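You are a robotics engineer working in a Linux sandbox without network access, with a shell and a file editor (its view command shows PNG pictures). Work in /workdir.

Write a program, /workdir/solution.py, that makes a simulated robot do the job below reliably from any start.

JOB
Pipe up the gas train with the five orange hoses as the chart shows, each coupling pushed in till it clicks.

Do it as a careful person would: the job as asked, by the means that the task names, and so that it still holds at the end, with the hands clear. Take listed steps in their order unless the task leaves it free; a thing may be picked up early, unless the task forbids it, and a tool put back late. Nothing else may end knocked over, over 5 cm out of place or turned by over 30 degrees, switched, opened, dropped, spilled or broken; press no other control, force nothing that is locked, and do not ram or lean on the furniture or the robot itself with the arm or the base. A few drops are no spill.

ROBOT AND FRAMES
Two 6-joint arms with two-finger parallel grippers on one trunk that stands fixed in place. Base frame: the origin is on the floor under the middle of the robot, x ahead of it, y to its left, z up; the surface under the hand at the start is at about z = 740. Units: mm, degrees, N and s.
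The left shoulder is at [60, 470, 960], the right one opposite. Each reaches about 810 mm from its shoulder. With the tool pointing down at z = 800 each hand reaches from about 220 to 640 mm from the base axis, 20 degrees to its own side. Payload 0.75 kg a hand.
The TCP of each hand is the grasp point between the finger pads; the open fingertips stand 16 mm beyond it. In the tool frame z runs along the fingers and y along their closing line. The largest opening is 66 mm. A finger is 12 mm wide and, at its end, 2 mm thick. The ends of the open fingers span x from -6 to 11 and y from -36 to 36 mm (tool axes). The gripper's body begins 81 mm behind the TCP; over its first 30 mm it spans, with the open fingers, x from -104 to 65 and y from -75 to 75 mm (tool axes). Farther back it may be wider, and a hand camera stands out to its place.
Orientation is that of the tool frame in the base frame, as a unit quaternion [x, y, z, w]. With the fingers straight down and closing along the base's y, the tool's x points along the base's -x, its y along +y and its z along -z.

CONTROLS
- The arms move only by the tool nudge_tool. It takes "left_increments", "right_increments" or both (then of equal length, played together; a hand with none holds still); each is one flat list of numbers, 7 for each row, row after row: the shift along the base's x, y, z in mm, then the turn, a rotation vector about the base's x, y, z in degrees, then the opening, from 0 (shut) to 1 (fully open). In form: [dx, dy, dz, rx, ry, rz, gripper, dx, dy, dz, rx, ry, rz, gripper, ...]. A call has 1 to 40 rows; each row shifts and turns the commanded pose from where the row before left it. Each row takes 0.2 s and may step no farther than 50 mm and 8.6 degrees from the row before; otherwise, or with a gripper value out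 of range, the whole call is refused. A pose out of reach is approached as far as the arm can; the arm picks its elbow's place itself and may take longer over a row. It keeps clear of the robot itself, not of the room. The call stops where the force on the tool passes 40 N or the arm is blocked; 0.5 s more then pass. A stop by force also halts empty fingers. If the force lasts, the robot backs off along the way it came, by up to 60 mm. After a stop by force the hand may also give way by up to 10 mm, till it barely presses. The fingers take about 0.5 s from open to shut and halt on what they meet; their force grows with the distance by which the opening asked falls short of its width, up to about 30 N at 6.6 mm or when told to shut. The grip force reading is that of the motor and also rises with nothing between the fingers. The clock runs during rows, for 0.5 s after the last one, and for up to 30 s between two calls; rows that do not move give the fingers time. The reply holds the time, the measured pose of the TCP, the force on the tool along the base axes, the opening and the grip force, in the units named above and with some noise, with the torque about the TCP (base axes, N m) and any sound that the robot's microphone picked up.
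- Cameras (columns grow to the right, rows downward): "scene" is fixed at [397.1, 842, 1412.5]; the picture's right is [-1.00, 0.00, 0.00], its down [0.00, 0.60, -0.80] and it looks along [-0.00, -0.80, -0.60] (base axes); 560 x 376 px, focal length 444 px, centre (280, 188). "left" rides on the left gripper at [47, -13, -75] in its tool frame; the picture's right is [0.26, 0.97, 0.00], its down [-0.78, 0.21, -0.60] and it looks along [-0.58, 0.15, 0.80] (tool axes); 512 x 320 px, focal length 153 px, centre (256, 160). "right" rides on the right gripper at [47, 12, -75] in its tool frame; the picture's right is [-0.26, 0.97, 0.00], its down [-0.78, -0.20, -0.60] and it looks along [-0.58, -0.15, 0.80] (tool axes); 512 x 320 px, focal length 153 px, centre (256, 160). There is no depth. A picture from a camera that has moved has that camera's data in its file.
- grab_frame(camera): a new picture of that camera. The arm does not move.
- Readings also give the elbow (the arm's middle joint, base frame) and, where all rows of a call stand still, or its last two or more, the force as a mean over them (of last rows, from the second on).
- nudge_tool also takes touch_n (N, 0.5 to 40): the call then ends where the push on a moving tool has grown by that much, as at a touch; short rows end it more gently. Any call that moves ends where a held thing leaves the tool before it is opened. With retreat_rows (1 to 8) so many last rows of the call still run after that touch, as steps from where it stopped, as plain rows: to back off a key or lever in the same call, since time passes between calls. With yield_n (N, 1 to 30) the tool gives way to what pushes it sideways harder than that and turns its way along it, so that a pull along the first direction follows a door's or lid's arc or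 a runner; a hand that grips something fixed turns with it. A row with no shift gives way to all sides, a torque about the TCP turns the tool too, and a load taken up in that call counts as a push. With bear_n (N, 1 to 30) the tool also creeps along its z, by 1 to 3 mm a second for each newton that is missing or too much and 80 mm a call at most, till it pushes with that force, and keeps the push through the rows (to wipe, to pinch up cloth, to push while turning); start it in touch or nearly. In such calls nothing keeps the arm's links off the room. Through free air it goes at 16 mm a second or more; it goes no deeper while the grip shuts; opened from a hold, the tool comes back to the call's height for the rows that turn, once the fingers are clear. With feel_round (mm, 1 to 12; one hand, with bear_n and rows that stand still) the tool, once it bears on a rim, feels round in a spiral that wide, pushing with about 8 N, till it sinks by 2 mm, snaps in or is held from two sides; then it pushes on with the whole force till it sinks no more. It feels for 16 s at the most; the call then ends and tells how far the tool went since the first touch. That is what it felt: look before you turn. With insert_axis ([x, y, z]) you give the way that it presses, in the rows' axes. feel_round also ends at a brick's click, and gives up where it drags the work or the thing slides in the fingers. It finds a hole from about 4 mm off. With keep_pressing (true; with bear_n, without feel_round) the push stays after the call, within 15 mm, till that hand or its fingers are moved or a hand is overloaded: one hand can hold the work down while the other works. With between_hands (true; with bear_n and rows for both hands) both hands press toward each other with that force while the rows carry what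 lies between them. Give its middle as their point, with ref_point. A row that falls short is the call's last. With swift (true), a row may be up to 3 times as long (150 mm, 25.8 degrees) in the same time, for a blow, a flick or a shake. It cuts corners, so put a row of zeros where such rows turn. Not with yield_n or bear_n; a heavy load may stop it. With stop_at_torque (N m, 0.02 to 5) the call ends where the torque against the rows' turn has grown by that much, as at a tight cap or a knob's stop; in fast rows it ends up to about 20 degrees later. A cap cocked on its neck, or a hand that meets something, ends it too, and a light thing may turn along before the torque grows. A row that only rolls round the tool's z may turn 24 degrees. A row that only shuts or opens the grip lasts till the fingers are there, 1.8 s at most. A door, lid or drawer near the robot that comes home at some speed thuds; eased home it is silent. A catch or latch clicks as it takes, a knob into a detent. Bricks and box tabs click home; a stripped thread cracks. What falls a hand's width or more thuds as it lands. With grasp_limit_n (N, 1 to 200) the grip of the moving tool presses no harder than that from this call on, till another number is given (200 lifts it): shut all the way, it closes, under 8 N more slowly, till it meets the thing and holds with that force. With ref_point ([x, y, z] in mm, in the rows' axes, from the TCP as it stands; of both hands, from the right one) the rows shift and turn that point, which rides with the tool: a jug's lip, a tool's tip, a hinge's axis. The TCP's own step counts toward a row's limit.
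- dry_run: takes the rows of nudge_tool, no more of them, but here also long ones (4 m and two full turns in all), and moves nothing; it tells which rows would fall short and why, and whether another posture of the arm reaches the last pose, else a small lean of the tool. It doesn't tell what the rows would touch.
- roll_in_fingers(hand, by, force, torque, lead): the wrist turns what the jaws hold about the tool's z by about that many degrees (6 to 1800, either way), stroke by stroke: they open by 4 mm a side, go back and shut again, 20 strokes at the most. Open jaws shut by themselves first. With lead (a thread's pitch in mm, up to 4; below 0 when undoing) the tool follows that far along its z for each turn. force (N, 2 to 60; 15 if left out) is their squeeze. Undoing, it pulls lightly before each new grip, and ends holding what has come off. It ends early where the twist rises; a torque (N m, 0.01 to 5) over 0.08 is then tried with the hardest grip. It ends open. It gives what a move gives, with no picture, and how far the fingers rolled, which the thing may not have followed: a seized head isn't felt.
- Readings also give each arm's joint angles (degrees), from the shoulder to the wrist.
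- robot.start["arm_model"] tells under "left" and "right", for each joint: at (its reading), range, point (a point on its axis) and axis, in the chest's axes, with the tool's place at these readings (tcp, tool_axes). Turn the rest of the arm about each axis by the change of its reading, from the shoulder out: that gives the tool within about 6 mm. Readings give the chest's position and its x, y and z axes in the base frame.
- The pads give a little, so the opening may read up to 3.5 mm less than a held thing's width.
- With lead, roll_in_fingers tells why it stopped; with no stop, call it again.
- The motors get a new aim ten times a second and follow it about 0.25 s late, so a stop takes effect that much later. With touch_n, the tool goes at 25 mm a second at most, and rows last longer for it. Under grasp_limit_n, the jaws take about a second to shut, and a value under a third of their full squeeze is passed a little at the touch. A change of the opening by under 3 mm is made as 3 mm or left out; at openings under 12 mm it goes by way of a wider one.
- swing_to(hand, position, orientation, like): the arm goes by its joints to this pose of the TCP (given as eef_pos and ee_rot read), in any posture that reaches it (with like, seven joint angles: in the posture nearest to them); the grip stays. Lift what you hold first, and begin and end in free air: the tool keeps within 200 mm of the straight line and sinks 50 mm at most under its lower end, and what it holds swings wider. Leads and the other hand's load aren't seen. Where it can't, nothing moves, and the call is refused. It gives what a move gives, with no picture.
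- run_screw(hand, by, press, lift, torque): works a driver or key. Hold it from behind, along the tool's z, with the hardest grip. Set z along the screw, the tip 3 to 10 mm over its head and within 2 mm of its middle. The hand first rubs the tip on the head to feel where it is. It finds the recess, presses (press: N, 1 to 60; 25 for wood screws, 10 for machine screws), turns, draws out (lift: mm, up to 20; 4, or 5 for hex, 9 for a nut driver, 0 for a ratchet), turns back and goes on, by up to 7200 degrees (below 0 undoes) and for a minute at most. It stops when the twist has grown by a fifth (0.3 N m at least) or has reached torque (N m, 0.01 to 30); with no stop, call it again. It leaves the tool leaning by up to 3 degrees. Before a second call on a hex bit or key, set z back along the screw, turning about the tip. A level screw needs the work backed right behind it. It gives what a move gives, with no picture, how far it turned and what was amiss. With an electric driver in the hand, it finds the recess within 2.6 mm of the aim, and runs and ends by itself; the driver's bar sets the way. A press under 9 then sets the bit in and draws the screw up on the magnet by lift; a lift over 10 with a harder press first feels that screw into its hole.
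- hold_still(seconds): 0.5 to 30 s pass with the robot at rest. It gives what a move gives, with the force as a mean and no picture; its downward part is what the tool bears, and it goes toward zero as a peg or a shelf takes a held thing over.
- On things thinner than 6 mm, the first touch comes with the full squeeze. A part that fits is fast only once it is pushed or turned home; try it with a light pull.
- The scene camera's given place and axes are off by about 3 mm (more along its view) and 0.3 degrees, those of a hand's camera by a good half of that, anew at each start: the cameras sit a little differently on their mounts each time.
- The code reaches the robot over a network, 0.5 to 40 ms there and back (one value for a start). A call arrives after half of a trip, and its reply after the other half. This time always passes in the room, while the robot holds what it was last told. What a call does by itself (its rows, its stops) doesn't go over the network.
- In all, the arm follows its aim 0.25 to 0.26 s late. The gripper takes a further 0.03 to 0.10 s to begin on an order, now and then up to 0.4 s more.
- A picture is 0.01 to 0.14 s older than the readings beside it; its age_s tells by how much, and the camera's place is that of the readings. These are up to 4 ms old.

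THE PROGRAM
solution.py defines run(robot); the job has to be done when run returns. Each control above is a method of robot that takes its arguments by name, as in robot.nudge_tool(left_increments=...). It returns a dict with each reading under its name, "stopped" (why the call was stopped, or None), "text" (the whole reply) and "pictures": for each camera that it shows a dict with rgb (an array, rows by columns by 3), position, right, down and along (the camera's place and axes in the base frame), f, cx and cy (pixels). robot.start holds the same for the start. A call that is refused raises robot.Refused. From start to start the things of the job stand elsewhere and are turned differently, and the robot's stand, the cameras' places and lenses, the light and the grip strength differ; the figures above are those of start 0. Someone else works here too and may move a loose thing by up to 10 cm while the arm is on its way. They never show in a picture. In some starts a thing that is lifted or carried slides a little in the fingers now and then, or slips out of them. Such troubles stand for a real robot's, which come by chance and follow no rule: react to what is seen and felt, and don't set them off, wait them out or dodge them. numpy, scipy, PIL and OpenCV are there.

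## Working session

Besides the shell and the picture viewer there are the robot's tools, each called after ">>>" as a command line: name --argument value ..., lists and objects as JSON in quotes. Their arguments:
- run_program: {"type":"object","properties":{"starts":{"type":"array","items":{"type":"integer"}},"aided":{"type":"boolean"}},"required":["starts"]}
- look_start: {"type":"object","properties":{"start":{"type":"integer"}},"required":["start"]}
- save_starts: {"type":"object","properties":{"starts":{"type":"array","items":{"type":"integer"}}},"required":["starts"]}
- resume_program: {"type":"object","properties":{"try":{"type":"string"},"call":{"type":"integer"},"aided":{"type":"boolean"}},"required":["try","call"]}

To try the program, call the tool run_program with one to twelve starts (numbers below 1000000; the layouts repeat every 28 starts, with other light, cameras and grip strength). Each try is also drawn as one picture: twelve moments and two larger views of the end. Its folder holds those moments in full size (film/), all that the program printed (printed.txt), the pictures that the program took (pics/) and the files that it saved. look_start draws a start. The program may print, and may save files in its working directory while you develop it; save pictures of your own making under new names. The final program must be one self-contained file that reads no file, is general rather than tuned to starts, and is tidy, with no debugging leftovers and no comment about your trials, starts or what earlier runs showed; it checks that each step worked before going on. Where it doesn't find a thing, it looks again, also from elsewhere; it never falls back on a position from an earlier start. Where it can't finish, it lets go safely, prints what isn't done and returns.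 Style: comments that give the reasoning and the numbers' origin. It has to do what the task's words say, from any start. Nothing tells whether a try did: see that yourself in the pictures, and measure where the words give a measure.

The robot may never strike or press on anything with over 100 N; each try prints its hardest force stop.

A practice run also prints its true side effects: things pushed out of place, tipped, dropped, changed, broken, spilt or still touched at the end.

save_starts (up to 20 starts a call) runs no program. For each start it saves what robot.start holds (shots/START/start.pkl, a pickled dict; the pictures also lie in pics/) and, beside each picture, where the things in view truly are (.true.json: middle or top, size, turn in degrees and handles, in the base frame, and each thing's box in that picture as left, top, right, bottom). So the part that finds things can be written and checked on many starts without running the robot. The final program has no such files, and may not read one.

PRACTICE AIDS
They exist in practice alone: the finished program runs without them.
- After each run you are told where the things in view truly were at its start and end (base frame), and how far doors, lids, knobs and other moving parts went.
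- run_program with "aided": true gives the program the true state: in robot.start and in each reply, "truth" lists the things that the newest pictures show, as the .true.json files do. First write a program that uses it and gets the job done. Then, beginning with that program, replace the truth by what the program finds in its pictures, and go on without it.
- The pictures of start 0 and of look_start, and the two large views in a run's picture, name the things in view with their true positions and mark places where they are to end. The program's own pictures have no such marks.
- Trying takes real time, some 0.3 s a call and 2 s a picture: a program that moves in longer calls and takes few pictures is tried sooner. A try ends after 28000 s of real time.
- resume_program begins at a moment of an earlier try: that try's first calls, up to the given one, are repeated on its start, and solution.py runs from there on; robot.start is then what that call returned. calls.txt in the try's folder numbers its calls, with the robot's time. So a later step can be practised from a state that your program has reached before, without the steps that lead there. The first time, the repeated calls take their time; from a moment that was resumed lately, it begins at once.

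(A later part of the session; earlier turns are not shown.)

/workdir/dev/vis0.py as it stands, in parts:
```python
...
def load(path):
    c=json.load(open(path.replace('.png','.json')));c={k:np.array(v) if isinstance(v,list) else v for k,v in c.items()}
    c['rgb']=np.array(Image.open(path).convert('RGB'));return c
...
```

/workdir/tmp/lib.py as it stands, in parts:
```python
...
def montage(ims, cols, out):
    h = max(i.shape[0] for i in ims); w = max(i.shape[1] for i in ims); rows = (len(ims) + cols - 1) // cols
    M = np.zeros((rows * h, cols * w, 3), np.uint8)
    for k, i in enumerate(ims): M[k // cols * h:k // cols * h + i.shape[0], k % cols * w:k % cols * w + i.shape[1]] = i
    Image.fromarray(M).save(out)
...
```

```bash
cd /workdir; cat src/e_plan.py src/f_job.py
```

```text
# ---------------------------------------------------------------- keeping clear

# The hand as spheres in tool axes (x, y, z, radius): one finger with y counted from its pad, and
# the body: rail, the blocks on either side of it, and the wrist.
FINGER_SPHERES = np.array([[-3, 2.5, 13, 3], [6.5, 2.5, 13, 3], [-1, 4, 1, 5], [7, 4, 1, 5], [3, 8, -18, 11],
                           [2, 18, -50, 20]])
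BODY_SPHERES = np.array([[0, 58, -96, 19], [0, -58, -96, 19], [0, 25, -96, 25], [0, -25, -96, 25], [48, 0, -92, 21],
                         [-82, 0, -102, 28], [-48, 0, -112, 22], [0, 0, -135, 36], [0, 0, -170, 34], [0, 0, -200, 34]])
PLATFORM_EDGE, PLATFORM_TOP = 185., 835.  # the stand that carries the arms
VESSEL_RADIUS, PLATE_HALF, PLATE_TOP = 35., np.array([44., 350.]), 747.
CHART_GAP = 90.  # nothing goes farther behind the rack than this: the chart stands there


def arm_spheres(side, q, width, held=None):
    """Centres (..., n, 3) and radii of spheres that cover forearm and hand, and a held coupling."""
    elbow, wrist, tcp, tool, _ = chain(side, q)
    finger = FINGER_SPHERES + [0, width / 2, 0, 0]
    hand = [finger, finger * [1, -1, 1, 1], BODY_SPHERES]
    if held is not None:
        hand.append(np.array([[*held.centre, 9], [*held.centre + held.axis * (TIP - 4), 4]]))
    hand = np.vstack(hand)
    centres = tcp[..., None, :] + hand[:, :3] @ np.swapaxes(tool, -1, -2)
    forearm = wrist[..., None, :] + np.array([[.2], [.4], [.6]]) * (elbow - wrist)[..., None, :]
    return np.concatenate([centres, forearm], -2), np.r_[hand[:, 3], [30] * 3]


def beyond(*excess):
    """The distance from a box or cylinder, given how far a point is past each of its faces."""
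    excess = np.array(np.broadcast_arrays(*excess))
    return norm(np.maximum(excess, 0), axis=0) + np.minimum(excess.max(0), 0)


class Room:
    """What the arms have to keep clear of."""

    def __init__(self, calibration):
        self.calibration, self.plugged = calibration, set()
        self.hose = np.zeros((0, 3))  # points along a hose that hangs from the rack
        self.random = np.random.default_rng(0)

    def local(self, points):
        origin, axes = self.calibration.rack()
        return (points - origin) @ axes

    def port(self, name):
        origin, axes = self.calibration.rack()
        return origin + axes @ PORTS[name]

    def distance(self, points):
        """From the stand and the rack."""
        x, y, z = np.moveaxis(self.local(points), -1, 0)
        across = y - (2.5 - np.clip(np.round(2.5 - y / PITCH), 0, 5)) * PITCH
        gaps = [beyond(points[..., 0] - PLATFORM_EDGE, z - PLATFORM_TOP), CHART_GAP - x,
                beyond(np.hypot(points[..., 0] - 60, abs(points[..., 1]) - 470) - 75, z - 1000),
                beyond(abs(x) - PLATE_HALF[0], abs(y) - PLATE_HALF[1], z - PLATE_TOP),
                beyond(np.hypot(x, across) - VESSEL_RADIUS, z - 825),
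                beyond(abs(x) - HEAD_HALF[0], abs(across) - HEAD_HALF[1], z - SOCKET_TOP + RING_HEIGHT)]
        for name in self.plugged:
            gaps.append(beyond(np.hypot(x, y - PORTS[name][1]) - NUT_CORNER, z - SOCKET_TOP - 40))
        return np.min(gaps, 0)

    def clearance(self, side, q, width, held=None, travelling=False, mind_hose=True):
        """The least gap for joint angles (..., 6). The fingertips may touch the table, and a held
        coupling's own hose is no obstacle, except when travelling, which also shuns the space of
        the finished hoses above the rack and the other arm's side."""
        centres, radii = arm_spheres(side, q, width, held)
        floor = TABLE + np.select([radii > 12, radii < 6], [10, 0 if travelling else -14], 0)
        gaps = np.minimum(self.distance(centres), centres[..., 2] - floor)
        if mind_hose and len(self.hose):
            hose = norm(centres[..., None, :] - self.hose, axis=-1).min(-1) - HOSE_RADIUS
            gaps = np.minimum(gaps, hose + np.where(radii < 12, 0 if travelling else 100, 0))
        if travelling:
            x, y, z = np.moveaxis(self.local(centres), -1, 0)
            gaps = np.min([gaps, beyond(-x - 22, abs(y) - 340, z - 1030), beyond(520 - abs(y), z - 830),
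                           centres[..., 1] * OUTWARD[side] + 290], 0)
            # Stretched out, or with its wrist over the shoulder, the arm cannot follow rows.
            reach = norm((chain(side, q)[1] - SHOULDER[side])[..., :2], axis=-1)
            return np.min([(gaps - radii).min(-1), (q[..., 2] - 22 * DEG) * 60, reach - 90], 0)
        return (gaps - radii).min(-1)

    def route(self, side, start, goal, width, held=None, extra=None, mind_hose=True):
        """The shortest clear joint path, straight or bent through one or two places; None if none.
        Near its ends it need be no clearer than they are. extra(paths) may add to their cost."""
        share = np.linspace(0, 1, 24)[:, None]
        bends = np.array([4 * share * (1 - share), np.sin(2 * np.pi * share) / 2, np.sin(np.pi * share)**.5])
        ends = self.clearance(side, np.array([start, goal]), width, held, True, mind_hose) - 1
        need = np.minimum(14, np.minimum(ends[0] + 70 * share, ends[1] + 70 * (1 - share))[:, 0])
        best, best_cost = np.zeros((3, 6)), np.inf
        for spread in (0, 10, 20, 20, 10, 5, 30, 15, 8, 4):
            count = 60 if spread else 1
            shapes = best + self.random.normal(0, spread * DEG, (count, 3, 6)) * [.7, .7, .7, 1, 1, .5] * .6
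            paths = np.clip(start + share * (goal - start) + np.einsum("kso,nkj->nsj", bends, shapes), JOINT_LOW, JOINT_HIGH)
            paths[:, [0, -1]] = start, goal
            short = np.maximum(need - self.clearance(side, paths, width, held, True, mind_hose), 0).sum(1)
            penalty = 30 * short + (extra(paths) if extra else 0)
            cost = path_length(side, paths) + penalty
            k = cost.argmin()
            if cost[k] < best_cost:
                best, best_cost, path, clear, flawless = shapes[k], cost[k], paths[k], short[k] < 8, penalty[k] < 1
            if flawless and spread in (0, 5):
                break
        return path[1:] if clear else None


def path_length(side, paths):
    """The TCP's way in mm, with 100 mm added for each radian that the tool turns."""
    tcp, tool = forward(side, paths)
    turned = norm(np.diff(tool, axis=-3), axis=(-1, -2)) / np.sqrt(2)
    return (norm(np.diff(tcp, axis=-2), axis=-1) + 100 * turned).sum(-1)


# ---------------------------------------------------------------- choosing grasps

NUT_WIDTHS = 11.5, 17.5  # openings at which the fingers hold a nut: 14 mm over flats, 16 over corners
AJAR, LOOSE = .44, .36  # openings to take a coupling and to let it go beside its neighbour
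CORNER = np.array([9.5, 0, 16])  # the fingertip's corner on the camera's side
BACK_OFF = 45.  # how far the hand stops short of a grasp, to look


def in_hand(slant, lying=True):
    """A held coupling in tool axes. It slants from the fingers toward the camera, which so sees it
    side-on and the socket past it. The fingertip's corner stays 5 mm short of the nut's face, or it
    would land on the socket's ring. A lying nut can be taken only as deep as the table allows."""
    axis, normal = np.array([np.sin(slant), 0, np.cos(slant)]), np.array([-np.cos(slant), 0, np.sin(slant)])
    depth = NUT_FLAT - 1.5 if lying else NUT_FLAT
    centre = CORNER - 5.5 * axis - (depth - 15.5 * np.cos(slant) * lying) * normal
    return Coupling(centre, axis, np.array([0, 1., 0]))


def holding(held, centre, axis, closing):
    """The TCP and tool axes that put a held coupling at centre along axis, the fingers closing
    as nearly as can be along closing."""
    closing = unit(closing - axis * (closing @ axis))
    pads = unit(np.array([0, 1., 0]) - held.axis * held.axis[1])
    tool = np.c_[np.cross(closing, axis), closing, axis] @ np.array([np.cross(pads, held.axis), pads, held.axis])
    return centre - tool @ held.centre, tool


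def posture_cost(side, q):
    """Small for a posture with room to correct in: off the joint limits, elbow and wrist bent."""
    margin = np.minimum(q - JOINT_LOW, JOINT_HIGH - q).min()
    return 2 * sum(max(1 - room / (enough * DEG), 0) for room, enough in ((margin, 15), (q[2] - CRANK, 45), (abs(q[4]), 30)))


def stays_bent(q, other):
    """Whether the wrist keeps well off straight between two near postures."""
    return abs(other - q).max() < 45 * DEG and min(abs(q[4]), abs(other[4])) > STRAIGHT + 4 * DEG and q[4] * other[4] > 0


class Grasp(NamedTuple):
    cost: float
    side: str
    q: np.ndarray
    held: Coupling  # in tool axes


def grasps(room, side, coupling):
    """Each way that this arm can take the coupling, best first."""
    if coupling.lying:
        across = unit(np.cross(coupling.axis, UP))
        ways = [(turn(coupling.axis * roll * DEG) @ across, abs(roll) / 8) for roll in (0, 10, -10, 20, -20, 30, -30)]
    else:
        ways = [(turn(coupling.axis * roll * DEG) @ coupling.frame[:, 0], 0) for roll in range(0, 360, 15)]
    options, backs = [], []
    for slant in (60, 72, 48, 82):
        held = in_hand(slant * DEG, coupling.lying)
        for closing, cost in ways:
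            tcp, tool = holding(held, coupling.centre, coupling.axis, closing)
            for q in inverse(side, tcp, tool):
                back = [b for b in inverse(side, tcp - tool[:, 2] * BACK_OFF, tool) if stays_bent(q, b)]
                if back:
                    options.append(Grasp(cost + abs(slant - 62) / 15 + posture_cost(side, q), side, q, held))
                    backs.append([q, back[0]])
    gaps = room.clearance(side, np.array(backs), AJAR * OPENING).min(1) if options else []
    return sorted([option._replace(cost=option.cost + max(7 - gap, 0) / 3) for option, gap in zip(options, gaps) if gap > 1],
                  key=lambda option: option.cost)


def seats(room, side, held, port):
    """Costs, joint angles and azimuths of the ways that this arm can hold the coupling over the port."""
    rows, top = [], room.port(port)
    for azimuth in np.arange(-70, 71, 10) * DEG:
        tcp, tool = holding(held, top + UP * NUT_HALF, -UP, heading(azimuth + 90 * DEG))
        for q in inverse(side, tcp, tool):
            for above in inverse(side, tcp + UP * 20, tool):
                if stays_bent(q, above):
                    rows.append([posture_cost(side, q) + (azimuth / (70 * DEG))**2, azimuth, *q, *above])
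    rows = np.array(rows).reshape(-1, 14)
    gaps = room.clearance(side, rows[:, 2:8], LOOSE * OPENING)
    rows, gaps = rows[gaps > 1.5], gaps[gaps > 1.5]
    return rows[:, 0] + np.maximum(7 - gaps, 0) / 3, rows[:, 8:], rows[:, 1]


def best_seat(options, q, trail=None):
    """The cost and joint angles of the seat that is best reached from q. If the hose is to hang
    toward the azimuth trail, the hand has to come from another side."""
    costs, joints, azimuths = options
    if not len(costs):
        return np.inf, None
    costs = costs + abs(joints - q) @ [.2, .2, .2, .45, .45, .45]
    if trail is not None:
        costs = costs + np.maximum(abs(wrapped(trail - azimuths)) - 95 * DEG, 0) / (20 * DEG)
    return costs.min(), joints[costs.argmin()]


class Move(NamedTuple):
    """One coupling's way into a port, or to a place of rest."""
    cost: float = np.inf
    coupling: Coupling = None
    grasp: Grasp = None
    port: str = None
    trail: float = None
    rest: Grasp = None


class Planner:
    """Weighs the moves that are open with the room as it is now."""
    TRAILS = 138 * DEG, -138 * DEG  # a first end's hose should hang in front of the rack, beside the hand

    def __init__(self, room, whim=0.):
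        self.room, self.known, self.whim = room, {}, whim  # whim: chance costs, so as not to repeat what failed

    def once(self, key, compute):
            self.known[key] = compute()

    def grasps(self, coupling):
        return self.once(coupling, lambda: [grasp for side in SHOULDER for grasp in grasps(self.room, side, coupling)[:40]])

    def move(self, coupling, port, trail=None):
        best = Move()
        for grasp in self.grasps(coupling):
            options = self.once((grasp.side, port, *grasp.held.centre), lambda: seats(self.room, grasp.side, grasp.held, port))
            cost = grasp.cost + best_seat(options, grasp.q, trail)[0] + self.whim * self.room.random.random()
            if cost < best.cost:
                best = Move(cost, coupling, grasp, port, trail)
        return best

    def relay(self, coupling, places):
        """The best way to set the coupling down at one of the places, which are given as couplings,
        each with the cost of going on from there."""
        moves = [Move(grasp.cost + rest.cost + onward + .5 * abs(grasp.q - rest.q).sum(), coupling, grasp, rest=rest)
                 for place, onward in places for rest in self.grasps(place) for grasp in self.grasps(coupling)
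                 if rest.side == grasp.side and rest.held.axis @ grasp.held.axis > .999]
        return min(moves + [Move()], key=lambda move: move.cost)

    def last_move(self, end, anchor, port):
        """The best way on with a hose's loose end: into its port, or else round to the rack's front."""
        move = self.move(end, port)
        if move.cost > 8:
            places = [hanging(self.room.port(anchor), azimuth * DEG)[1] for azimuth in range(125, 240, 10)]
            detour = self.relay(end, [(place, 2 * self.move(place, port).cost + 4) for place in places])
            move = min(move, detour, key=lambda move: move.cost)
        return move

    def first_move(self, coupling, pair):
        """The best way to begin a pair with this coupling, with an eye on the hose's other end."""
        moves = []
        for port, other in (pair, pair[::-1]):
            top = self.room.port(port)
            natural = azimuth_of(coupling.centre - coupling.axis * SPAN - top)
            for trail in self.TRAILS:
                later = self.once((port, trail), lambda: self.move(hanging(top, trail)[1], other).cost)
                move = self.move(coupling, port, trail)
                moves.append(move._replace(cost=move.cost + later + 1.5 * abs(wrapped(natural - trail))))
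        return min(moves, key=lambda move: move.cost)

    def begin(self, couplings, pairs):
        """Share out the hoses among the pairs so that all first moves are easy; returns the easiest."""
        hoses = group_into_hoses(couplings)
        table = [[min((move._replace(cost=move.cost + c.trouble) for c in hose for move in [self.first_move(c, pair)]),
                      key=lambda move: move.cost) for hose in hoses] + [Move()] * len(pairs) for pair in pairs]
        rows, columns = linear_sum_assignment([[min(move.cost, 40) for move in row] for row in table])
        move = min((table[i][j] for i, j in zip(rows, columns)), key=lambda move: move.cost)
        if move.grasp is None:  # what is left lies out of reach of the hand that would have to plug it
            places = [Coupling(np.array([x, y, TABLE + NUT_FLAT]), np.array([0, way, 0.]))
                      for x in (300., 370.) for way in (1, -1) for y in (0, way * 70)]
            places = [(place, min(self.first_move(place, pair).cost for pair in pairs)) for place in places]
            move = min([self.relay(c, [(place, onward + c.trouble + 3 * norm(place.axis - c.axis)) for place, onward in places])
                        for c in couplings] + [move], key=lambda move: move.cost)
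        return move


def hanging(top, azimuth):
    """The curve and free coupling of a hose that is plugged in at top only. As seen in the
    pictures, it arches 100 mm over the socket and stands on its tip some 205 mm away."""
    end = Coupling(top * [1, 1, 0] + heading(azimuth) * 205 + UP * (TABLE + 23), heading(azimuth) * .35 - UP * .937)
    u = np.linspace(0, 1, 30)[:, None]
    knots = [top + UP * 30, top + UP * 170, end.centre - end.axis * 200, end.centre - end.axis * 20]
    return sum(k * w * u**n * (1 - u)**(3 - n) for n, (k, w) in enumerate(zip(knots, (1, 3, 3, 1)))), end


def group_into_hoses(couplings):
    """The couplings in twos that seem to share a hose, which lies about straight; the rest singly."""
    def misfit(a, b):
        along = a.centre - b.centre
        return abs(norm(along) - SPAN) / 25 + 4 * (2 - (a.axis - b.axis) @ unit(along))
    hoses, left = [], list(couplings)
    for a, b in sorted(combinations(couplings, 2), key=lambda two: misfit(*two)):
        if a in left and b in left and misfit(a, b) < 3:
            hoses.append([a, b])
            left = [c for c in left if c not in (a, b)]
    return hoses + [[c] for c in left]


# ---------------------------------------------------------------- moving and looking

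class Trouble(Exception):
    """A step did not work; the job looks again and goes on from what it sees."""


class Body:
    """Both arms and the cameras. One arm works at a time, while the other waits at its side."""

    def __init__(self, robot):
        self.robot, self.calibration = robot, Calibration(robot.start)
        self.room = Room(self.calibration)
        self.arms = {side: Arm(robot, side, self.calibration) for side in SHOULDER}
        self.arm = self.arms["right"]

    def picture(self, arm):
        view = View(self.robot.grab_frame(camera=arm.side)["pictures"][arm.side])
        self.calibration.adopt(view, arm.side, arm.read, arm.width)
        return view

    def look(self):
        """The working hand's view, lined up with the rack where that shows."""
        view = self.picture(self.arm)
        view.pinned = self.calibration.update(view, self.room.plugged)
        note("view", eye=view.eye, axes=view.axes, pinned=view.pinned, clear=view.clear > .5, rack=self.calibration.rack(), q=self.arm.q) #D
        return view

    def scene(self):
        """The fixed camera's view, lined up with the rack."""
        view = View(self.robot.grab_frame(camera="scene")["pictures"]["scene"])
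        origin, axes = self.calibration.rack()
        x = fit_edges([view], RackModel(self.room.plugged), origin, axes, view.eye, np.diag([6] * 3 + [.3 * DEG] * 3)**2,
                      [(9, 4), (6, 2.5), (4, 1.5), (3, .8)])[0]
        view.eye, view.axes = view.eye - x[:3], turn(-x[3:]) @ view.axes
        note("view", eye=view.eye, axes=view.axes, pinned=True, clear=view.clear > .5, rack=self.calibration.rack()) #D
        return view

    def travel(self, goal, held=None, extra=None, **options):
        """Take the working arm to these joint angles, round what is in the way."""
        arm = self.arm
        width = max(arm.width, options.get("grip", 0) * OPENING)
        for _ in range(3):
            routes = (self.room.route(arm.side, arm.q, goal, width, held, extra, mind_hose)
                      for mind_hose in (True, True, False))  # at worst a hanging hose may be brushed aside
            path = next((path for path in routes if path is not None), None)
            if path is None:
                raise Trouble("there is no clear way")
            if arm.go(path, **options):
                return
            if arm.stopped:  # else the arm has only fallen behind its rows, and may go on from there
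                break
        raise Trouble("the arm was stopped on its way")

    def posture(self, side, tcp, azimuth, pitch):
        """Joint angles that put the empty hand there (angles in degrees), or None."""
        options = [q for q in inverse(side, np.array(tcp, float), pointing(azimuth * DEG, pitch * DEG))
                   if self.room.clearance(side, q, OPENING, travelling=True) > 8]
        return min(options, key=lambda q: abs(q - self.arms[side].q).sum() + abs(q[3]), default=None)

    def park(self):
        s = OUTWARD[self.arm.side]
        for place in ([310, s * 400, 1070], [260, s * 430, 1130]):
            q = self.posture(self.arm.side, place, -s * 30, 20)
            if q is not None:
                return self.travel(q, grip=1., pace=45.)

    def use(self, side):
        if side != self.arm.side:
            self.park()
            self.arm = self.arms[side]
        return self.arm

    def looks_from(self, stations, sides=None):
        """A view from each station (place, azimuth, pitch) that an arm can get to."""
        views = []
        for station in stations:
            for side in sides or sorted(self.arms, key=lambda side: side != self.arm.side):
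                q = self.posture(side, *station)
                if q is not None:
                    self.use(side)
                    self.travel(q, grip=1., pace=45.)
                    views.append(self.look())
                    break
        return views

    def close_up(self, point):
        """Up to two near views of a point, from sides at least 50 degrees apart."""
        views, taken = [], []
        for azimuth in sorted(range(-90, 91, 15), key=lambda azimuth: abs(abs(azimuth) - 30) + self.room.random.uniform(0, 10)):
            if len(views) < 2 and all(abs(azimuth - other) >= 50 for other in taken):
                for distance, pitch in ((90, 50), (110, 35), (130, 15)):
                    new = self.looks_from([(point - pointing(azimuth * DEG, pitch * DEG)[:, 2] * distance, azimuth, pitch)])
                    if new:
                        views, taken = views + new, taken + [azimuth]
                        break
        return views

    def calibrate(self):
        """Find the rack, then look at it from varied postures till both arms know where they are."""
        for height, pitch in ((1080, 22), (1130, 10), (1040, 35)):
            views = []
            for side in sorted(self.arms, key=lambda side: -OUTWARD[side] * self.arms[side].pose()[0][1]):
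                arm, s = self.arms[side], OUTWARD[side]
                options = inverse(side, np.array([320, s * 230, height]), pointing(-s * 15 * DEG, pitch * DEG))
                arm.swing(min(options, key=lambda q: abs(q - arm.read).sum()))
                views.append(self.picture(arm))
            scene = View(self.robot.grab_frame(camera="scene")["pictures"]["scene"])
            self.calibration.begin(*find_rack(views + [scene]))
            if all([self.calibration.update(view) for view in views]):
                break
            print("rack not found", self.calibration.rack(), [v.fit for v in views]) #D
        else:
            raise Trouble("the rack was not found")
        for side, s in OUTWARD.items():
            x, y = self.calibration.rack()[0][:2]
            views = self.looks_from([([x - 150, y + s * 290, 980], -s * 40, 30), ([x - 90, s * 170, 935], s * 10, 55),
                                     ([x - 170, s * 110, 1010], s * 15, 22)], [side])
            print("rack", self.calibration.rack()[0], [np.round(v.fit, 2).tolist() for v in views]) #D
            if sum(view.pinned for view in views) < 2:
                raise Trouble("the rack does not show as expected")
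```

```bash
cd /workdir; cat src/g_plug.py src/h_job.py dev/tap.py
```

```text
# ---------------------------------------------------------------- one coupling

class Fitter(Body):
    """Takes a coupling, carries it to a socket and pushes it home."""

    def __init__(self, robot):
        super().__init__(robot)
        self.held = None  # the coupling in tool axes, as last seen in free air
        self.rest_at = None  # joint angles at which it can be set down
        self.home = set()  # the ports whose coupling is latched

    def pick(self, coupling, grasp):
        """Take the coupling, looking again on the way: it may have been moved."""
        arm, held = self.use(grasp.side), grasp.held
        tcp, tool = forward(arm.side, grasp.q)
        self.travel(line(arm.side, grasp.q, tcp - tool[:, 2] * BACK_OFF)[-1], grip=AJAR, rest=2)
        for back, radius in ((12, 24), (0, 8), (0, 6)):
            view = self.look()
            self.calibration.place(view)
            seen = refind(coupling, view, radius)
            if seen is None and back:
                raise Trouble("the coupling is not where it was")
            coupling = (seen or coupling).laid()  # close up, the fingers' shadow may hide it
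            self.truth("pick", coupling) #D
            tool = holding(held, coupling.centre, coupling.axis, tool[:, 1])[1]
            if norm(arm.at(held.centre) - coupling.centre) < 2:
                break
            if not arm.move(coupling.centre - tool[:, 2] * back, tool, held.centre, None if back else 1.5, pace=20.):
                raise Trouble("the hand was stopped while reaching")
        held = coupling.within(*arm.pose())
        arm.fingers(0.)
        self.held, self.rest_at = Coupling(held.centre * [1, 0, 1], unit(held.axis * [1, 0, 1]), held.frame[:, 1]), arm.q
        print("   closed", arm.width, held.centre, "slant %.1f" % (np.arctan2(held.axis[0], held.axis[2]) / DEG)) #D
        self.check_grip()
        self.room.hose = self.room.hose[:0]

    def check_grip(self):
        if not NUT_WIDTHS[0] < self.arm.width < NUT_WIDTHS[1]:
            raise Trouble("the nut is not between the fingers")

    def see_held(self, view, free=True):
        """The coupling in tool axes as the view shows it; it may have slid or swung between the pads.
        Near the socket its edges run into the ring's, so there only a plain change is believed."""
        self.check_grip()
        pose, held = self.calibration.tool_pose(view), self.held
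        tries = []
        for slide, swing in ((0, 0), (5, 0), (-5, 0), (0, 14), (0, -14), (10, 0), (-10, 0)):
            guess = Coupling(held.centre + held.axis * slide, about(1, swing * DEG) @ held.axis, held.frame[:, 1])
            tries.append(guess.moved(*pose).fit([view], 2.5, 4, 6))
            tries[-1].score -= .03 * bool(slide or swing)
        seen = surest(tries).fit_any_roll([view], 2, 4, 3)
        sight = about(2, azimuth_of(seen.centre - view.eye))
        unchanged = held.moved(*pose).fit([view], (.2, .6, .5), (1.5, .5, .5), 3, sight)
        if free or seen.score > unchanged.score + .08:
            self.held = seen.within(*pose)
        else:
            seen = unchanged
        self.truth("held", seen) #D
        found = seen.within(*pose); print("   held", seen is unchanged, "%.2f" % seen.score, [round(c.score, 2) for c in tries], found.centre, "slant %.1f side %.1f" % (np.arctan2(found.axis[0], found.axis[2]) / DEG, found.axis[1] / DEG)) #D
        note("held", centre=seen.centre, frame=seen.frame) #D
        if seen.score < .3:
            raise Trouble("the coupling does not show in the hand")
        return seen.within(*pose)

    def carry(self, port, trail=None, anchor=None):
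        """Bring the held coupling upright over the port. trail is the azimuth in which the hose
        should hang, anchor the port that holds its other end."""
        arm, room, tcp = self.arm, self.room, self.arm.pose()[0]
        back = -self.calibration.rack()[1][:, 0]
        if not arm.move(tcp + UP * (40 if anchor else 70) + back * np.clip(room.local(tcp)[0] + 130, 0, 40), pace=25.):
            raise Trouble("the hose is caught")
        held = self.see_held(self.look())
        q = best_seat(seats(room, arm.side, held, port), arm.q, trail)[1]
        if q is None:
            raise Trouble("the port cannot be reached with this grip")
        top, tool = room.port(port), forward(arm.side, q)[1]
        before = line(arm.side, q, top + UP * 32 + back * 65, point=held.tip)[-1]
        print("   seat az %.0f" % (azimuth_of(tool[:, 2]) / DEG), q / DEG, "from", arm.q / DEG) #D

        def strain(paths):
            """A cost for going high, or farther from the anchor than the hose allows with ease."""
            tcp = forward(arm.side, paths)[0]
            tight = np.maximum(norm(tcp - room.port(anchor) - UP * 35, axis=-1) - 270, 0) if anchor else 0
            return 3 * (tight + np.maximum(tcp[..., 2] - 1000, 0)).sum(-1)

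        if trail is not None:
            # Held high and leaning, the coupling lets its hose fall over to that side.
            lean = turn(np.cross(UP, heading(trail)) * 26 * DEG)
            self.travel(line(arm.side, before, top + UP * 70 + back * 100, lean @ tool, held.tip)[-1], held, strain, pace=25., rest=3)
            self.check_grip()
        self.travel(before, held, strain, pace=25., rest=2)
        held = self.see_held(self.look())
        if not arm.move(top + UP * 12, self.upright(held), held.tip, pace=15.):
            raise Trouble("the hand was stopped near the port")

    def upright(self, held):
        """The tool axes, near the present ones, at which the held coupling points straight down."""
        tool = self.arm.pose()[1]
        return turn(np.cross(tool @ held.axis, -UP)) @ tool

    def line_up(self, port):
        """Steer the stem to 3 mm over the socket, seeing both in one picture. Returns the coupling in
        tool axes, and where the arm's readings put its tip when that is in the socket's mouth."""
        arm = self.arm
        for _ in range(6):
            view = self.look()
            tcp, tool = self.calibration.tool_pose(view)
            held = self.see_held(view, free=(tcp + tool @ self.held.tip)[2] > self.room.port(port)[2] + 7)
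            miss = tcp + tool @ held.tip - self.room.port(port)
            mouth, tilt = arm.at(held.tip) - miss, norm((tool @ held.axis)[:2])
            az = azimuth_of(tool[:, 2]); print("   sight", view.pinned, np.round(view.fit, 2), "miss", miss @ about(2, az), "tilt", (tool @ held.axis @ about(2, az))[:2] / DEG, "fk-seen", arm.pose()[0] - tcp) #D
            if view.pinned and norm(miss[:2]) < 2 and 1 < miss[2] < 6 and tilt < 3 * DEG:
                return held, mouth
            if not arm.poise(mouth + UP * 3, self.upright(held), held.tip):
                break
        raise Trouble("the stem could not be lined up")

    def enter(self, port):
        """Set the stem down on the likeliest spots till it sinks in; returns the coupling in tool axes,
        the socket's mouth and the tool's axes. The camera looks nearly level, so its aim is good to
        0.6 mm across the line of sight but only to 1.5 mm along it. That is mostly an unseen tilt,
        which the hand makes up for at each spot."""
        arm, spots = self.arm, np.mgrid[-7:7.1:.25, -3:3.1:.25, 0:1].reshape(3, -1).T
        chance = np.exp(-.5 * ((spots / [1.7, .7, 1])**2).sum(1))
        catches = np.exp(-(norm(spots[:, None] - spots, axis=2) / 1.3)**4)  # the rounded tip finds its way
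        for _ in range(5):
            held, mouth = self.line_up(port)
            frame = about(2, azimuth_of(mouth - arm.at(self.calibration.mount(arm.side)[0])))
            upright, arm.heard = self.upright(held), ""
            for _ in range(4):
                offset = spots[(catches @ chance).argmax()]
                spot, tool = mouth + frame @ offset, turn(-frame[:, 1] * .7 * offset[0] / TIP) @ upright
                if not arm.poise(spot + UP * 2.5, tool, held.tip):
                    break
                poised, goal = (arm.at(held.tip) - mouth) @ frame, spot - UP
                # Only a push straight down will do: with any load from the side, friction locks the stem.
                for force, depth in ((3, 1.2), (5, 1.8), (8, 4.5)):
                    arm.lower(goal, tool, held.tip, force)
                    self.check_grip()
                    goal = arm.at(held.tip)
                    print("   spot", force, offset[:2], "poised", poised, "landed", (goal - mouth) @ frame, arm.force @ frame) #D
                    if mouth[2] - goal[2] > 4.5:
                        return held, mouth, tool
                    if mouth[2] - goal[2] < depth:
                        break
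                chance *= 1 - .8 * catches[norm((spots - (poised + offset) / 2)[:, :2], axis=1).argmin()]
                arm.move(goal * [1, 1, 0] + UP * (mouth[2] + 3), tool, held.tip, pace=6., learn=0)
                if force == 8:  # that may have swung the coupling between the pads
                    break
            arm.move(mouth + UP * 12, upright, held.tip, pace=10.)
        raise Trouble("the socket's bore was not found")

    def push(self, point, tool, forces, lowest, sway=False):
        """Push a point of the tool down, harder step by step, till the latch clicks. A coupling that
        leans by 5 degrees may jam; with sway, the hand then levers it to and fro under the load."""
        arm, start, ahead = self.arm, self.arm.at(point), level(tool[:, 2])

        def gives(force, aside=0):
            arm.lower(np.r_[(start + ahead * aside)[:2], arm.at(point)[2]], tool, point, force)
            frame = about(2, azimuth_of(ahead)); print("   push %.0f %.0f" % (force, aside), (arm.at(point) - start) @ frame, arm.force @ frame, arm.heard) #D
            return arm.clicked or arm.stopped or arm.at(point)[2] < lowest

        for force in forces:
            if gives(force):
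                break
            if sway and (norm(arm.force) > 33 or force == forces[-1]):  # at 40 N a call is stopped
                any(gives(force - 2, way * aside) for way in (1, -1) for aside in range(2, 15, 2)
                    if way * (arm.at(point) - start) @ ahead < 3 and norm(arm.force) < 38)
                break
        arm.lower(arm.at(point), arm.pose()[1], point, pace=15., rest=1)

    def push_from_behind(self, port, gap, view):
        """Shut on the sleeve and push on the nut's rear face, which takes no friction. False if the
        fingers did not get there."""
        arm, tool = self.arm, self.arm.pose()[1]
        rear = self.room.port(port) + UP * 2 * NUT_HALF + arm.pose()[0] - self.calibration.tool_pose(view)[0]
        goal = rear + UP * (gap + 3) + level(tool[:, 2]) * 3.5
        pushed = (arm.move(goal + UP * 2, tool, CORNER, pace=15.) and arm.poise(goal, tool, CORNER)
                  and arm.fingers(0.) and 4 < arm.width < NUT_WIDTHS[0])
        print("   behind", gap, arm.width) #D
        if pushed:
            tip = CORNER + (rear - UP * (NUT_HALF + TIP - gap) - goal) @ tool
            self.push(tip, tool, np.arange(9, 32 if gap > 1.5 else 24, 2.), arm.at(tip)[2] - gap - 7, sway=gap > 1.5)
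        self.let_go()
        return pushed

    def let_go(self):
        """Open and draw back from a socket, level so as to leave the coupling alone."""
        arm = self.arm
        arm.fingers(LOOSE)
        self.held = None
        tcp, tool = arm.pose()
        arm.move(tcp - level(tool[:, 2]) * 35 + UP * 6, pace=15.)

    def step_back(self):
        tcp, tool = self.arm.pose()
        self.arm.move(tcp - level(tool[:, 2]) * 30 - self.calibration.rack()[1][:, 0] * 30 + UP * 15, pace=25.)

    def face(self, port):
        """Bring an empty hand before a port, from a side chosen partly by chance."""
        options = [(cost + self.room.random.uniform(0, 1.5), side, q) for side in self.arms
                   for cost, q, _ in zip(*seats(self.room, side, in_hand(62 * DEG, False), port))]
        if not options:
            raise Trouble("the port cannot be reached")
        _, side, q = min(options, key=lambda option: option[0])
        arm, (tcp, tool) = self.use(side), forward(side, q)
        self.travel(line(side, q, tcp - level(tool[:, 2]) * 65 - self.calibration.rack()[1][:, 0] * 30)[-1], grip=LOOSE)
        arm.go(line(side, q, tcp - level(tool[:, 2]) * 40 - UP * 10)[-1:], pace=20.)
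        arm.heard = ""

    def seat(self, port, facing=False):
        """See to it that the coupling in this port is home: it has clicked, or it is flush after a
        firm push. Short of its latch it stands 2 to 7 mm proud; a picture tells that to about 1.5."""
        missed = 0
        for attempt in range(6):
            if not facing:
                self.face(port)
            view, pushed = self.look(), False
            gap = standing([view], self.room.port(port))
            if gap is not None and (gap > 3 or not self.arm.clicked):
                self.arm.heard = ""
                pushed = self.push_from_behind(port, gap, view)
                gap = standing([self.look()], self.room.port(port))
            self.truth("seat", Coupling(self.room.port(port) + UP * NUT_HALF, -UP)) #D
            self.step_back()
            if (gap is None or gap <= 3) if self.arm.clicked else (pushed and gap is not None and gap < 1.2):
                print("SEATED", port, self.arm.clicked, gap and round(gap, 1), attempt) #D
                return self.home.add(port)
            facing, missed = False, missed + (gap is None)
            if missed == 2:
                self.room.plugged.discard(port)
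                raise Trouble("the coupling has come out of its socket")
        raise Trouble("the coupling does not latch")

    def plug(self, move, anchor=None):
        self.pick(move.coupling, move.grasp)
        self.carry(move.port, move.trail, anchor)
        held, mouth, tool = self.enter(move.port)
        # The pads' friction carries a good half of their squeeze; home is 13 mm in.
        self.push(held.tip, tool, np.linspace(.24, .48, 4) * self.arm.squeeze, mouth[2] - 16)
        self.room.plugged.add(move.port)
        self.let_go()
        self.seat(move.port, facing=True)

    def relay(self, move):
        """Set a coupling down where the other hand, or another grip, can take it on."""
        self.pick(move.coupling, move.grasp)
        self.rest_at = move.rest.q
        self.put_down()

    def put_down(self):
        """Set down what is still held, open and draw back."""
        arm = self.arm
        if self.held is not None and arm.width > 2 and norm(arm.pose()[0] - forward(arm.side, self.rest_at)[0]) > 15:
            tcp, tool = forward(arm.side, self.rest_at)
            arm.move(arm.pose()[0] + UP * 25, pace=15.)
            try:
                self.travel(line(arm.side, self.rest_at, tcp + UP * 45)[-1], self.held, pace=25.)
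                arm.move(tcp + UP * 4, tool, pace=15., touch_n=14)
            except Trouble as trouble:
                print("Letting go here:", trouble)
        self.held = None
        if arm.grip < 1:
            arm.fingers(AJAR)
            tcp, tool = arm.pose()
            arm.move(tcp - tool[:, 2] * BACK_OFF + UP * 10, pace=20.)


# ---------------------------------------------------------------- the job

PAIRS = [("NITROGEN OUT", "TRAP IN"), ("TRAP OUT", "WASHER IN"), ("WASHER OUT", "DRYER IN"),
         ("DRYER OUT", "FLASK IN"), ("FLASK OUT", "BUBBLER IN")]


class Job(Fitter):
    """Decides what comes next. A hose is finished before another is begun, so that there is never
    a doubt which loose coupling belongs to it."""

    def __init__(self, robot):
        super().__init__(robot)
        self.failed_at = []  # where couplings lay when a move with them went wrong
        self.setbacks = 0

    def on_bench(self, points):
        """Where a loose coupling can be: not on the stand, the chart or a socket."""
        x, y, z = np.moveaxis(self.room.local(points), -1, 0)
        seated = (abs(x) < 45) & (z > SOCKET_TOP)
        return (points[..., 0] > PLATFORM_EDGE) & (x < CHART_GAP) & (abs(y) < 620) & (z < 960) & ~seated

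    def survey(self, again):
        """Views of the table from above, two by each hand; from other places if it is not the first try."""
        views, shift = [], self.room.random.uniform(-50, 50, 3) * [.6, 1, .6] * again
        for side in sorted(self.arms, key=lambda side: side != self.arm.side):
            s = OUTWARD[side]
            views += self.looks_from([([330, s * 170, 1050] + shift, 0, 0), ([370, s * 200, 1040] + shift, 0, 18)], [side])
        return views

    def first_end(self, pairs):
        """Find the loose hoses and choose the move that begins the next one."""
        views = self.survey(self.setbacks > 0)
        couplings = [c for c in find_couplings(views, self.on_bench) if c.score > .3]
        for c in couplings:
            c.trouble = awkwardness(c, couplings, views) + 2 * sum(norm(c.centre - at) < 20 for at in self.failed_at)
        print("found", [(c.centre.round().tolist(), round(c.score, 2), round(c.trouble, 1)) for c in couplings]) #D
        move = Planner(self.room, self.setbacks).begin(couplings, pairs)
        if move.grasp is None:
            raise Trouble("no loose coupling is seen within reach")
        return move

    def free_end(self, anchor, port):
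        """Follow the hose that hangs from anchor to its loose end, and choose how to take that."""
        room, top = self.room, self.room.port(anchor)
        middle = room.hose[len(room.hose) // 2] if len(room.hose) else top
        x, y, t = top[0], middle[1], np.sign(middle[1] - top[1] + .1)
        shift = room.random.uniform(-40, 40, 3) * (self.setbacks > 0)
        views = []
        for doubted, stations in enumerate((
                [([x - 230, y - t * 150, 960], t * 40, 40), ([x - 240, y, 1060], 0, 25), ([x - 230, y + t * 100, 1000], -t * 25, 35)],
                [([x - 170, y + t * 220, 1060], -t * 50, 20), ([x - 130, y, 1130], 0, 0), ([x - 170, y - t * 260, 1060], t * 50, 20)])):
            views += self.looks_from([(place + shift, azimuth, pitch) for place, azimuth, pitch in stations]) + [self.scene()]
            room.hose, guess, quality = trace(views, top + UP * 2 * NUT_HALF, UP)
            print("traced q %.2f" % quality, len(views), guess.centre, guess.axis, "dist %.0f az %.0f" % (norm((guess.centre - top)[:2]), azimuth_of(guess.centre - top) / DEG)) #D
            note("traced", curve=room.hose, count=len(views), top=top) #D
            near = self.close_up(guess.centre)
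            found = find_couplings(near, lambda points: norm(points - guess.centre, axis=-1) < 30) if near else []
            end = surest(c for c in found if norm(c.centre - guess.centre) < 16 and c.axis @ guess.axis > .75)
            print("   close", len(near), [(c.centre.round(1).tolist(), c.axis.round(2).tolist(), round(c.score, 2)) for c in found]) #D
            self.truth("end", end or guess) #D
            if end is not None and (doubted or not end.lying):  # one that lies flat may be another hose's
                break
            views += near
        else:
            raise Trouble("the hose's loose end was not found")
        move = Planner(room, self.setbacks).last_move(end, anchor, port)
        if move.grasp is None:
            raise Trouble("the hose's loose end is out of reach")
        return move

    def step(self, pairs):
        """Plug in one more coupling."""
        begun = [pair for pair in pairs if self.room.plugged & set(pair)]
        anchor = None
        if begun:
            anchor, port = sorted(begun[0], key=lambda port: port not in self.room.plugged)
            move = self.free_end(anchor, port)
        else:
            self.room.hose = self.room.hose[:0]
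            move = self.first_end(pairs)
        print("MOVE", move.port, move.grasp.side, "cost %.1f" % move.cost, move.coupling.centre, move.coupling.axis, move.trail and round(move.trail / DEG), move.grasp.q / DEG) #D
        self.failed_at.append(move.coupling.centre)
        if move.port is None:
            self.relay(move)
            self.setbacks += .5  # so that a coupling is not passed to and fro for ever
        else:
            self.plug(move, anchor)
            self.setbacks = 0
        self.failed_at.pop()
        if anchor is None and move.port is not None:
            self.room.hose = hanging(self.room.port(move.port), move.trail)[0]

    def inspect(self):
        """Look along the rack; a coupling that does not show flush is no longer taken to be home."""
        origin, axes = self.calibration.rack()
        views = self.looks_from([(origin + axes @ [-150, y, 915], -np.sign(origin[1] + y) * 10, 60)
                                 for y in np.array([260, 130, 0, -130, -260]) * OUTWARD[self.arm.side]])
        for port in PORTS:
            top = self.room.port(port)
            near = sorted((view for view in views if view.pinned and view.sees(top + UP * 30)), key=lambda view: norm(view.eye - top))
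            gap = standing(near[:2], top) if near else None
            print("INSPECT", port, gap) #D
            if gap is None or gap > 3:
                self.home.discard(port)

    def pipe_up(self):
        self.calibrate()
        inspected = False
        while self.setbacks < 6:
            pairs = [pair for pair in PAIRS if not self.room.plugged >= set(pair)]
            try:
                if self.room.plugged - self.home:
                    self.seat(min(self.room.plugged - self.home))
                elif pairs:
                    self.step(pairs)
                    inspected = False
                elif inspected:
                    return
                else:
                    self.inspect()
                    inspected = True
            except (Trouble, self.robot.Refused) as trouble:
                print("Looking again:", trouble)
                self.setbacks += 1
                self.put_down()


def run(robot):
    job = Job(robot)
    for task in (job.pipe_up, job.park):
        try:
            task()
        except (Trouble, robot.Refused) as trouble:
            print("Stopped:", trouble)
    for port in PORTS:
        if port not in job.home:
            print("Not done:", port)


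import pickle as _pk, time as _tm, traceback as _tb, builtins as _bi, copy as _cp
np.set_printoptions(precision=1, suppress=True, linewidth=190, legacy='1.25')
LOG = []; _out = open('out.txt', 'w'); _tap = []; _job = []
def print(*a): _bi.print('[%d]' % (_tap[0].n if _tap else 0), *a, file=_out, flush=True)
def note(tag, **kw): LOG.append(dict(note=tag, **kw))
def _plain(o):
    if isinstance(o, Coupling): return ('Coupling', dict(o.__dict__))
    return o
def snapshot():
    if not _job: return None
    j = _job[0]; skip = ('robot', 'calibration', 'room', 'arms', 'arm')
    return _cp.deepcopy(dict(job={k: _plain(v) for k, v in j.__dict__.items() if k not in skip}, side=j.arm.side, cal=j.calibration.__dict__,
        room={k: v for k, v in j.room.__dict__.items() if k not in skip}, arms={s: {k: v for k, v in a.__dict__.items() if k not in skip} for s, a in j.arms.items()}))
def restore(robot, S):
    start = robot.start; robot.start = _pk.load(open('/workdir/shots/0/start.pkl', 'rb'))
    j = Job(robot); robot.start = start
    for k, v in S['job'].items():
        if isinstance(v, tuple) and v[:1] == ('Coupling',): c = Coupling(UP, UP); c.__dict__.update(v[1]); v = c
        setattr(j, k, v)
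    j.calibration.__dict__.update(S['cal']); j.room.__dict__.update(S['room'])
    for s, a in j.arms.items(): a.__dict__.update(S['arms'][s])
    j.arm = j.arms[S['side']]
    return j
def resumed(robot, run, n):
    L = _pk.load(open('/workdir/runs/%s/log.pkl' % run, 'rb')); robot.n = n
    return restore(robot, [l for l in L if l.get('n') == n + 1][0]['before'])
class Tap:
    def __init__(s, robot):
        s._r = robot; s.start = robot.start; s.Refused = robot.Refused; s.n = 0; s.truth = robot.start.get('truth'); _tap.append(s); s.time = 0
    def __getattr__(s, name):
        f = getattr(s._r, name)
        def call(**kw):
            t = _tm.time(); before = snapshot()
            try: r = f(**kw)
            except s.Refused as e: print('REFUSED', name, e); raise
            s.n += 1
            keep = {k: v for k, v in r.items() if k != 'pictures'}
            if r.get('pictures'):
                keep['pictures'] = {c: {**{k: v for k, v in p.items() if k != 'rgb'}, 'png': cv2.imencode('.png', p['rgb'])[1]} for c, p in r['pictures'].items()}
                s.truth = r.get('truth')
            s.time = r.get('time', s.time)
            LOG.append(dict(call=name, kw=kw, r=keep, n=s.n, real=_tm.time() - t, before=before)); s.last = r
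            return r
        return call
def _truth(self, tag, c):
    T = [t for t in (_tap[0].truth or []) if t['name'] == 'hose coupling']
    if T:
        t = min(T, key=lambda t: norm(t['centre'] - c.centre))
        print('      true', tag, t['centre'], 'seen-true', c.centre - t['centre'], 'tilt true', t['tilt'], 'seen %.0f' % (np.arccos(abs(c.axis[2])) / DEG))
Body.truth = _truth
_init = Job.__init__
def _hook(self, robot): _init(self, robot); _job[:] = [self]
Job.__init__ = _hook
_run = run
def run(robot):
    t = _tm.time(); tap = Tap(robot)
    try: _run(tap)
    except Exception: print(_tb.format_exc()); _bi.print(_tb.format_exc()[-300:])
    finally:
        _pk.dump(LOG, open('log.pkl', 'wb')); _bi.print('real %.0f s, %d calls' % (_tm.time() - t, tap.n))
```

```bash
cd /workdir; cat tmp/lib.py tmp/v2.py tmp/g.sh tmp/ed.py mk.sh dev/e10.py; ls runs | tail -30; ls runs/023_start10 | head -30
```

```text
import pickle, glob, sys, os, time, json
from PIL import Image
for _f in sorted(glob.glob('/workdir/src/*.py')): exec(compile(open(_f).read(), _f, 'exec'))
np.set_printoptions(precision=2, suppress=True, linewidth=190)
def loadlog(run):
    L = pickle.load(open(glob.glob(f'/workdir/runs/{run}/**/log.pkl', recursive=True)[0], 'rb'))
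    return L
def pic(entry):
    c, p = next(iter(entry['r']['pictures'].items())); p = dict(p); p['rgb'] = cv2.imdecode(p['png'], 1); return c, p
def montage(ims, cols, out):
    h = max(i.shape[0] for i in ims); w = max(i.shape[1] for i in ims); rows = (len(ims) + cols - 1) // cols
    M = np.zeros((rows * h, cols * w, 3), np.uint8)
    for k, i in enumerate(ims): M[k // cols * h:k // cols * h + i.shape[0], k % cols * w:k % cols * w + i.shape[1]] = i
    Image.fromarray(M).save(out)
def dots(view, P, s=2, col=(0, 255, 0), im=None, r=1):
    if im is None: im = cv2.resize(view.image.astype(np.uint8), None, fx=s, fy=s, interpolation=cv2.INTER_CUBIC)
    for p in view.project(np.atleast_2d(P)) * s:
        if abs(p).max() < 5000: cv2.circle(im, (int(p[0]), int(p[1])), r, col, -1)
    return im
def calibrated(run):
    L=loadlog(run);rk=[l for l in L if l.get('note')=='rack'][0];last=None
    st=pickle.load(open('/workdir/shots/%s/start.pkl'%(int(run.split('start')[1])%28),'rb'))
    C=Calibration(st);C.begin(rk['o'],rk['R']);V=[]
    for l in L:
        if l.get('call')=='grab_frame':
            c,p=pic(l);v=View(p);q=np.array(last[c+'_joint angles'])[[0,1,3,4,5,6]]*DEG*JOINT_SIGN[c]
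            C.adopt(v,c,q,last[c+'_grip_width']);C.update(v);V.append(v)
        elif 'call' in l: last=l['r']
    for v in V: C.place(v)
    return C,V
def true_couplings(s):
    T={}
    for f in glob.glob(f'/workdir/shots/{s}/pics/*.true.json'):
        for t in json.load(open(f))['things']:
            if t['name']=='hose coupling': T[tuple(t['centre'])]=t
    return list(T.values())
def views_of(run):
    """list of views, with .n call number, .truth, .notes (following notes)"""
    V=[];L=loadlog(run)
    for l in L:
        if l.get('call')=='grab_frame':
            c,p=pic(l);v=View(p);v.n=l['n'];v.cam=c;v.truth=l['r'].get('truth');v.notes=[];v.rack=None;V.append(v)
        elif l.get('note')=='view':
            v.eye,v.axes,v.pinned,v.clear,v.rack=l['eye'],l['axes'],l['pinned'],l['clear'].astype(np.float32),l['rack']
        elif 'note' in l and V: v.notes.append(l)
    return V
def show(run,ns,cols=3,s=1):
    L={l['n']:l for l in loadlog(run) if l.get('call')=='grab_frame'}
    ns=[n for n in L if ns[0]<=n<=ns[1]] if isinstance(ns,tuple) else list(L)[ns:] if isinstance(ns,int) else ns
    ims=[]
    for n in ns:
        im=cv2.resize(pic(L[n])[1]['rgb'],None,fx=s,fy=s,interpolation=cv2.INTER_CUBIC);cv2.putText(im,str(n),(5,im.shape[0]-8),0,.6,(0,255,0),2);ims.append(im)
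    montage(ims,cols,'/workdir/tmp/a.png')
exec(open('/workdir/tmp/lib.py').read())
run=sys.argv[1];a,b=int(sys.argv[2]),int(sys.argv[3])
V=[v for v in views_of(run) if a<=v.n<=b]
cur=[n for v in V for n in v.notes if n['note']=='traced']
ims=[]
for v in V:
    im=dots(v,cur[0]['curve'],1.25) if cur else v.image.astype(np.uint8);cv2.putText(im,str(v.n),(5,im.shape[0]-8),0,.6,(0,255,0),2);ims.append(im)
montage(ims,2 if len(ims)<7 else 3,'/workdir/tmp/a.png')
#!/bin/bash
# g.sh RUN : compact story of every start
for d in /workdir/runs/$1_start*; do echo "== $(basename $d)"; grep -E "${2:-MOVE|SEATED|Looking|Stopped|STOP|Trace|Error|REFUSED|Not done}" $d/out.txt | cut -c1-${3:-150}; done
def sub(f,a,b):
    f='/workdir/src/'+f if '/' not in f else f
    s=open(f).read(); assert s.count(a)==1,(f,a,s.count(a)); open(f,'w').write(s.replace(a,b))
def between(f,a,b,new):
    """replace from the start of a up to (not including) b; b=None: to the end"""
    f='/workdir/src/'+f if '/' not in f else f
    s=open(f).read(); assert s.count(a)==1,(f,a,s.count(a)); i=s.index(a); j=len(s) if b is None else s.index(b,i+1)
    open(f,'w').write(s[:i]+new+s[j:])
#!/bin/bash
# usage: mk.sh [experiment]   -> dev build
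cat src/*.py $1 dev/tap.py > solution.py; python -m py_compile solution.py && rm -rf __pycache__

def presses(arm, forces, point, **options):
    J = jacobian(arm.side, arm.q, arm.at(point))[:3]; aims = []
    for force in forces:
        torque = J.T @ force / 1000
        aims.append(arm.read + torque / STIFFNESS + arm.lead(arm.read, 0 * torque))
    return arm.send(aims, lag=300, **options)

def run(robot):
    t = robot.start['time']
    run_, n, port = [c for c in [('015_start0', 281, 'WASHER OUT'), ('015_start1', 312, 'DRYER OUT')]
                     if abs([l for l in _pk.load(open('/workdir/runs/%s/log.pkl' % c[0], 'rb')) if l.get('n') == c[1]][0]['r']['time'] - t) < 5][0]
    job = resumed(robot, run_, n); arm = job.arm; top = job.room.port(port)
    def peek(tag):
        view = job.look(); T = min([t for t in robot.truth if t['name'] == 'hose coupling'], key=lambda t: norm(t['centre'] - top))
        return (tag, T['centre'], T['tilt'], T['foot_top_z'], arm.width)
    print(peek('start')); point = job.held.centre; p0 = arm.at(point); arm.heard = ''
    F = about(2, azimuth_of(arm.pose()[1][:, 2])); print('az', azimuth_of(arm.pose()[1][:, 2]) / DEG)
    for down, stir in ((4, 9), (4, 12), (4, 15), (4, 18), (4, 21), (4, 24), (8, 15), (8, 20), (8, 5), (12, 10), (12, 0), (15, 10), (15, 0)):
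        presses(arm, [F @ [stir, 0, -down]], point, rest=2)
        print('   down', down, 'stir', stir, (arm.at(point) - p0) @ F, arm.force @ F, arm.heard, peek(''))
        if arm.heard or arm.stopped or norm(arm.force) > 34: break
    presses(arm, [np.zeros(3)], point); job.let_go(); print(peek('end'))
015_start1
015_start2
015_start3
016_start0
017_start0
018_start1
019_start0
019_start1
019_start2
019_start3
020_start0
021_start0
022_start0
022_start1
022_start2
022_start3
022_start4
022_start5
023_start0
023_start10
023_start11
023_start12
023_start13
023_start14
023_start2
023_start3
023_start6
023_start7
023_start8
023_start9
calls.txt
film
film.png
log.pkl
out.txt
pics
printed.txt
solution.py
```

View /workdir/start0/pics/000_scene.png

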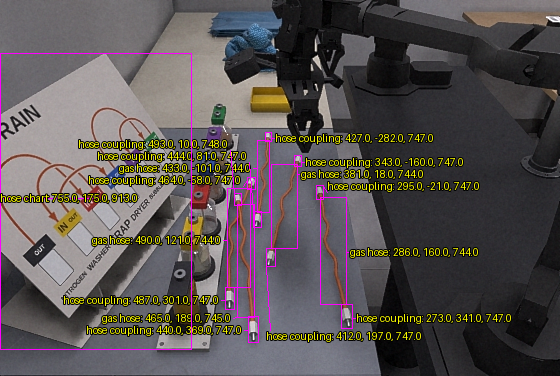

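```bash
cd /workdir; cat > tmp/t13.py <<'E'
exec(open('/workdir/tmp/lib.py').read())
ims=[]
for s in range(28):
    st=pickle.load(open(f'/workdir/shots/{s}/start.pkl','rb'))
    im=st['pictures']['scene']['rgb'][30:376,0:400].copy()
    im=cv2.resize(im,None,fx=.7,fy=.7,interpolation=cv2.INTER_AREA)
    cv2.putText(im,str(s),(5,20),0,.6,(0,255,0),2);ims.append(im)
montage(ims,7,'/workdir/tmp/a.png')
E
python tmp/t13.py
```

```text
(no output)
```

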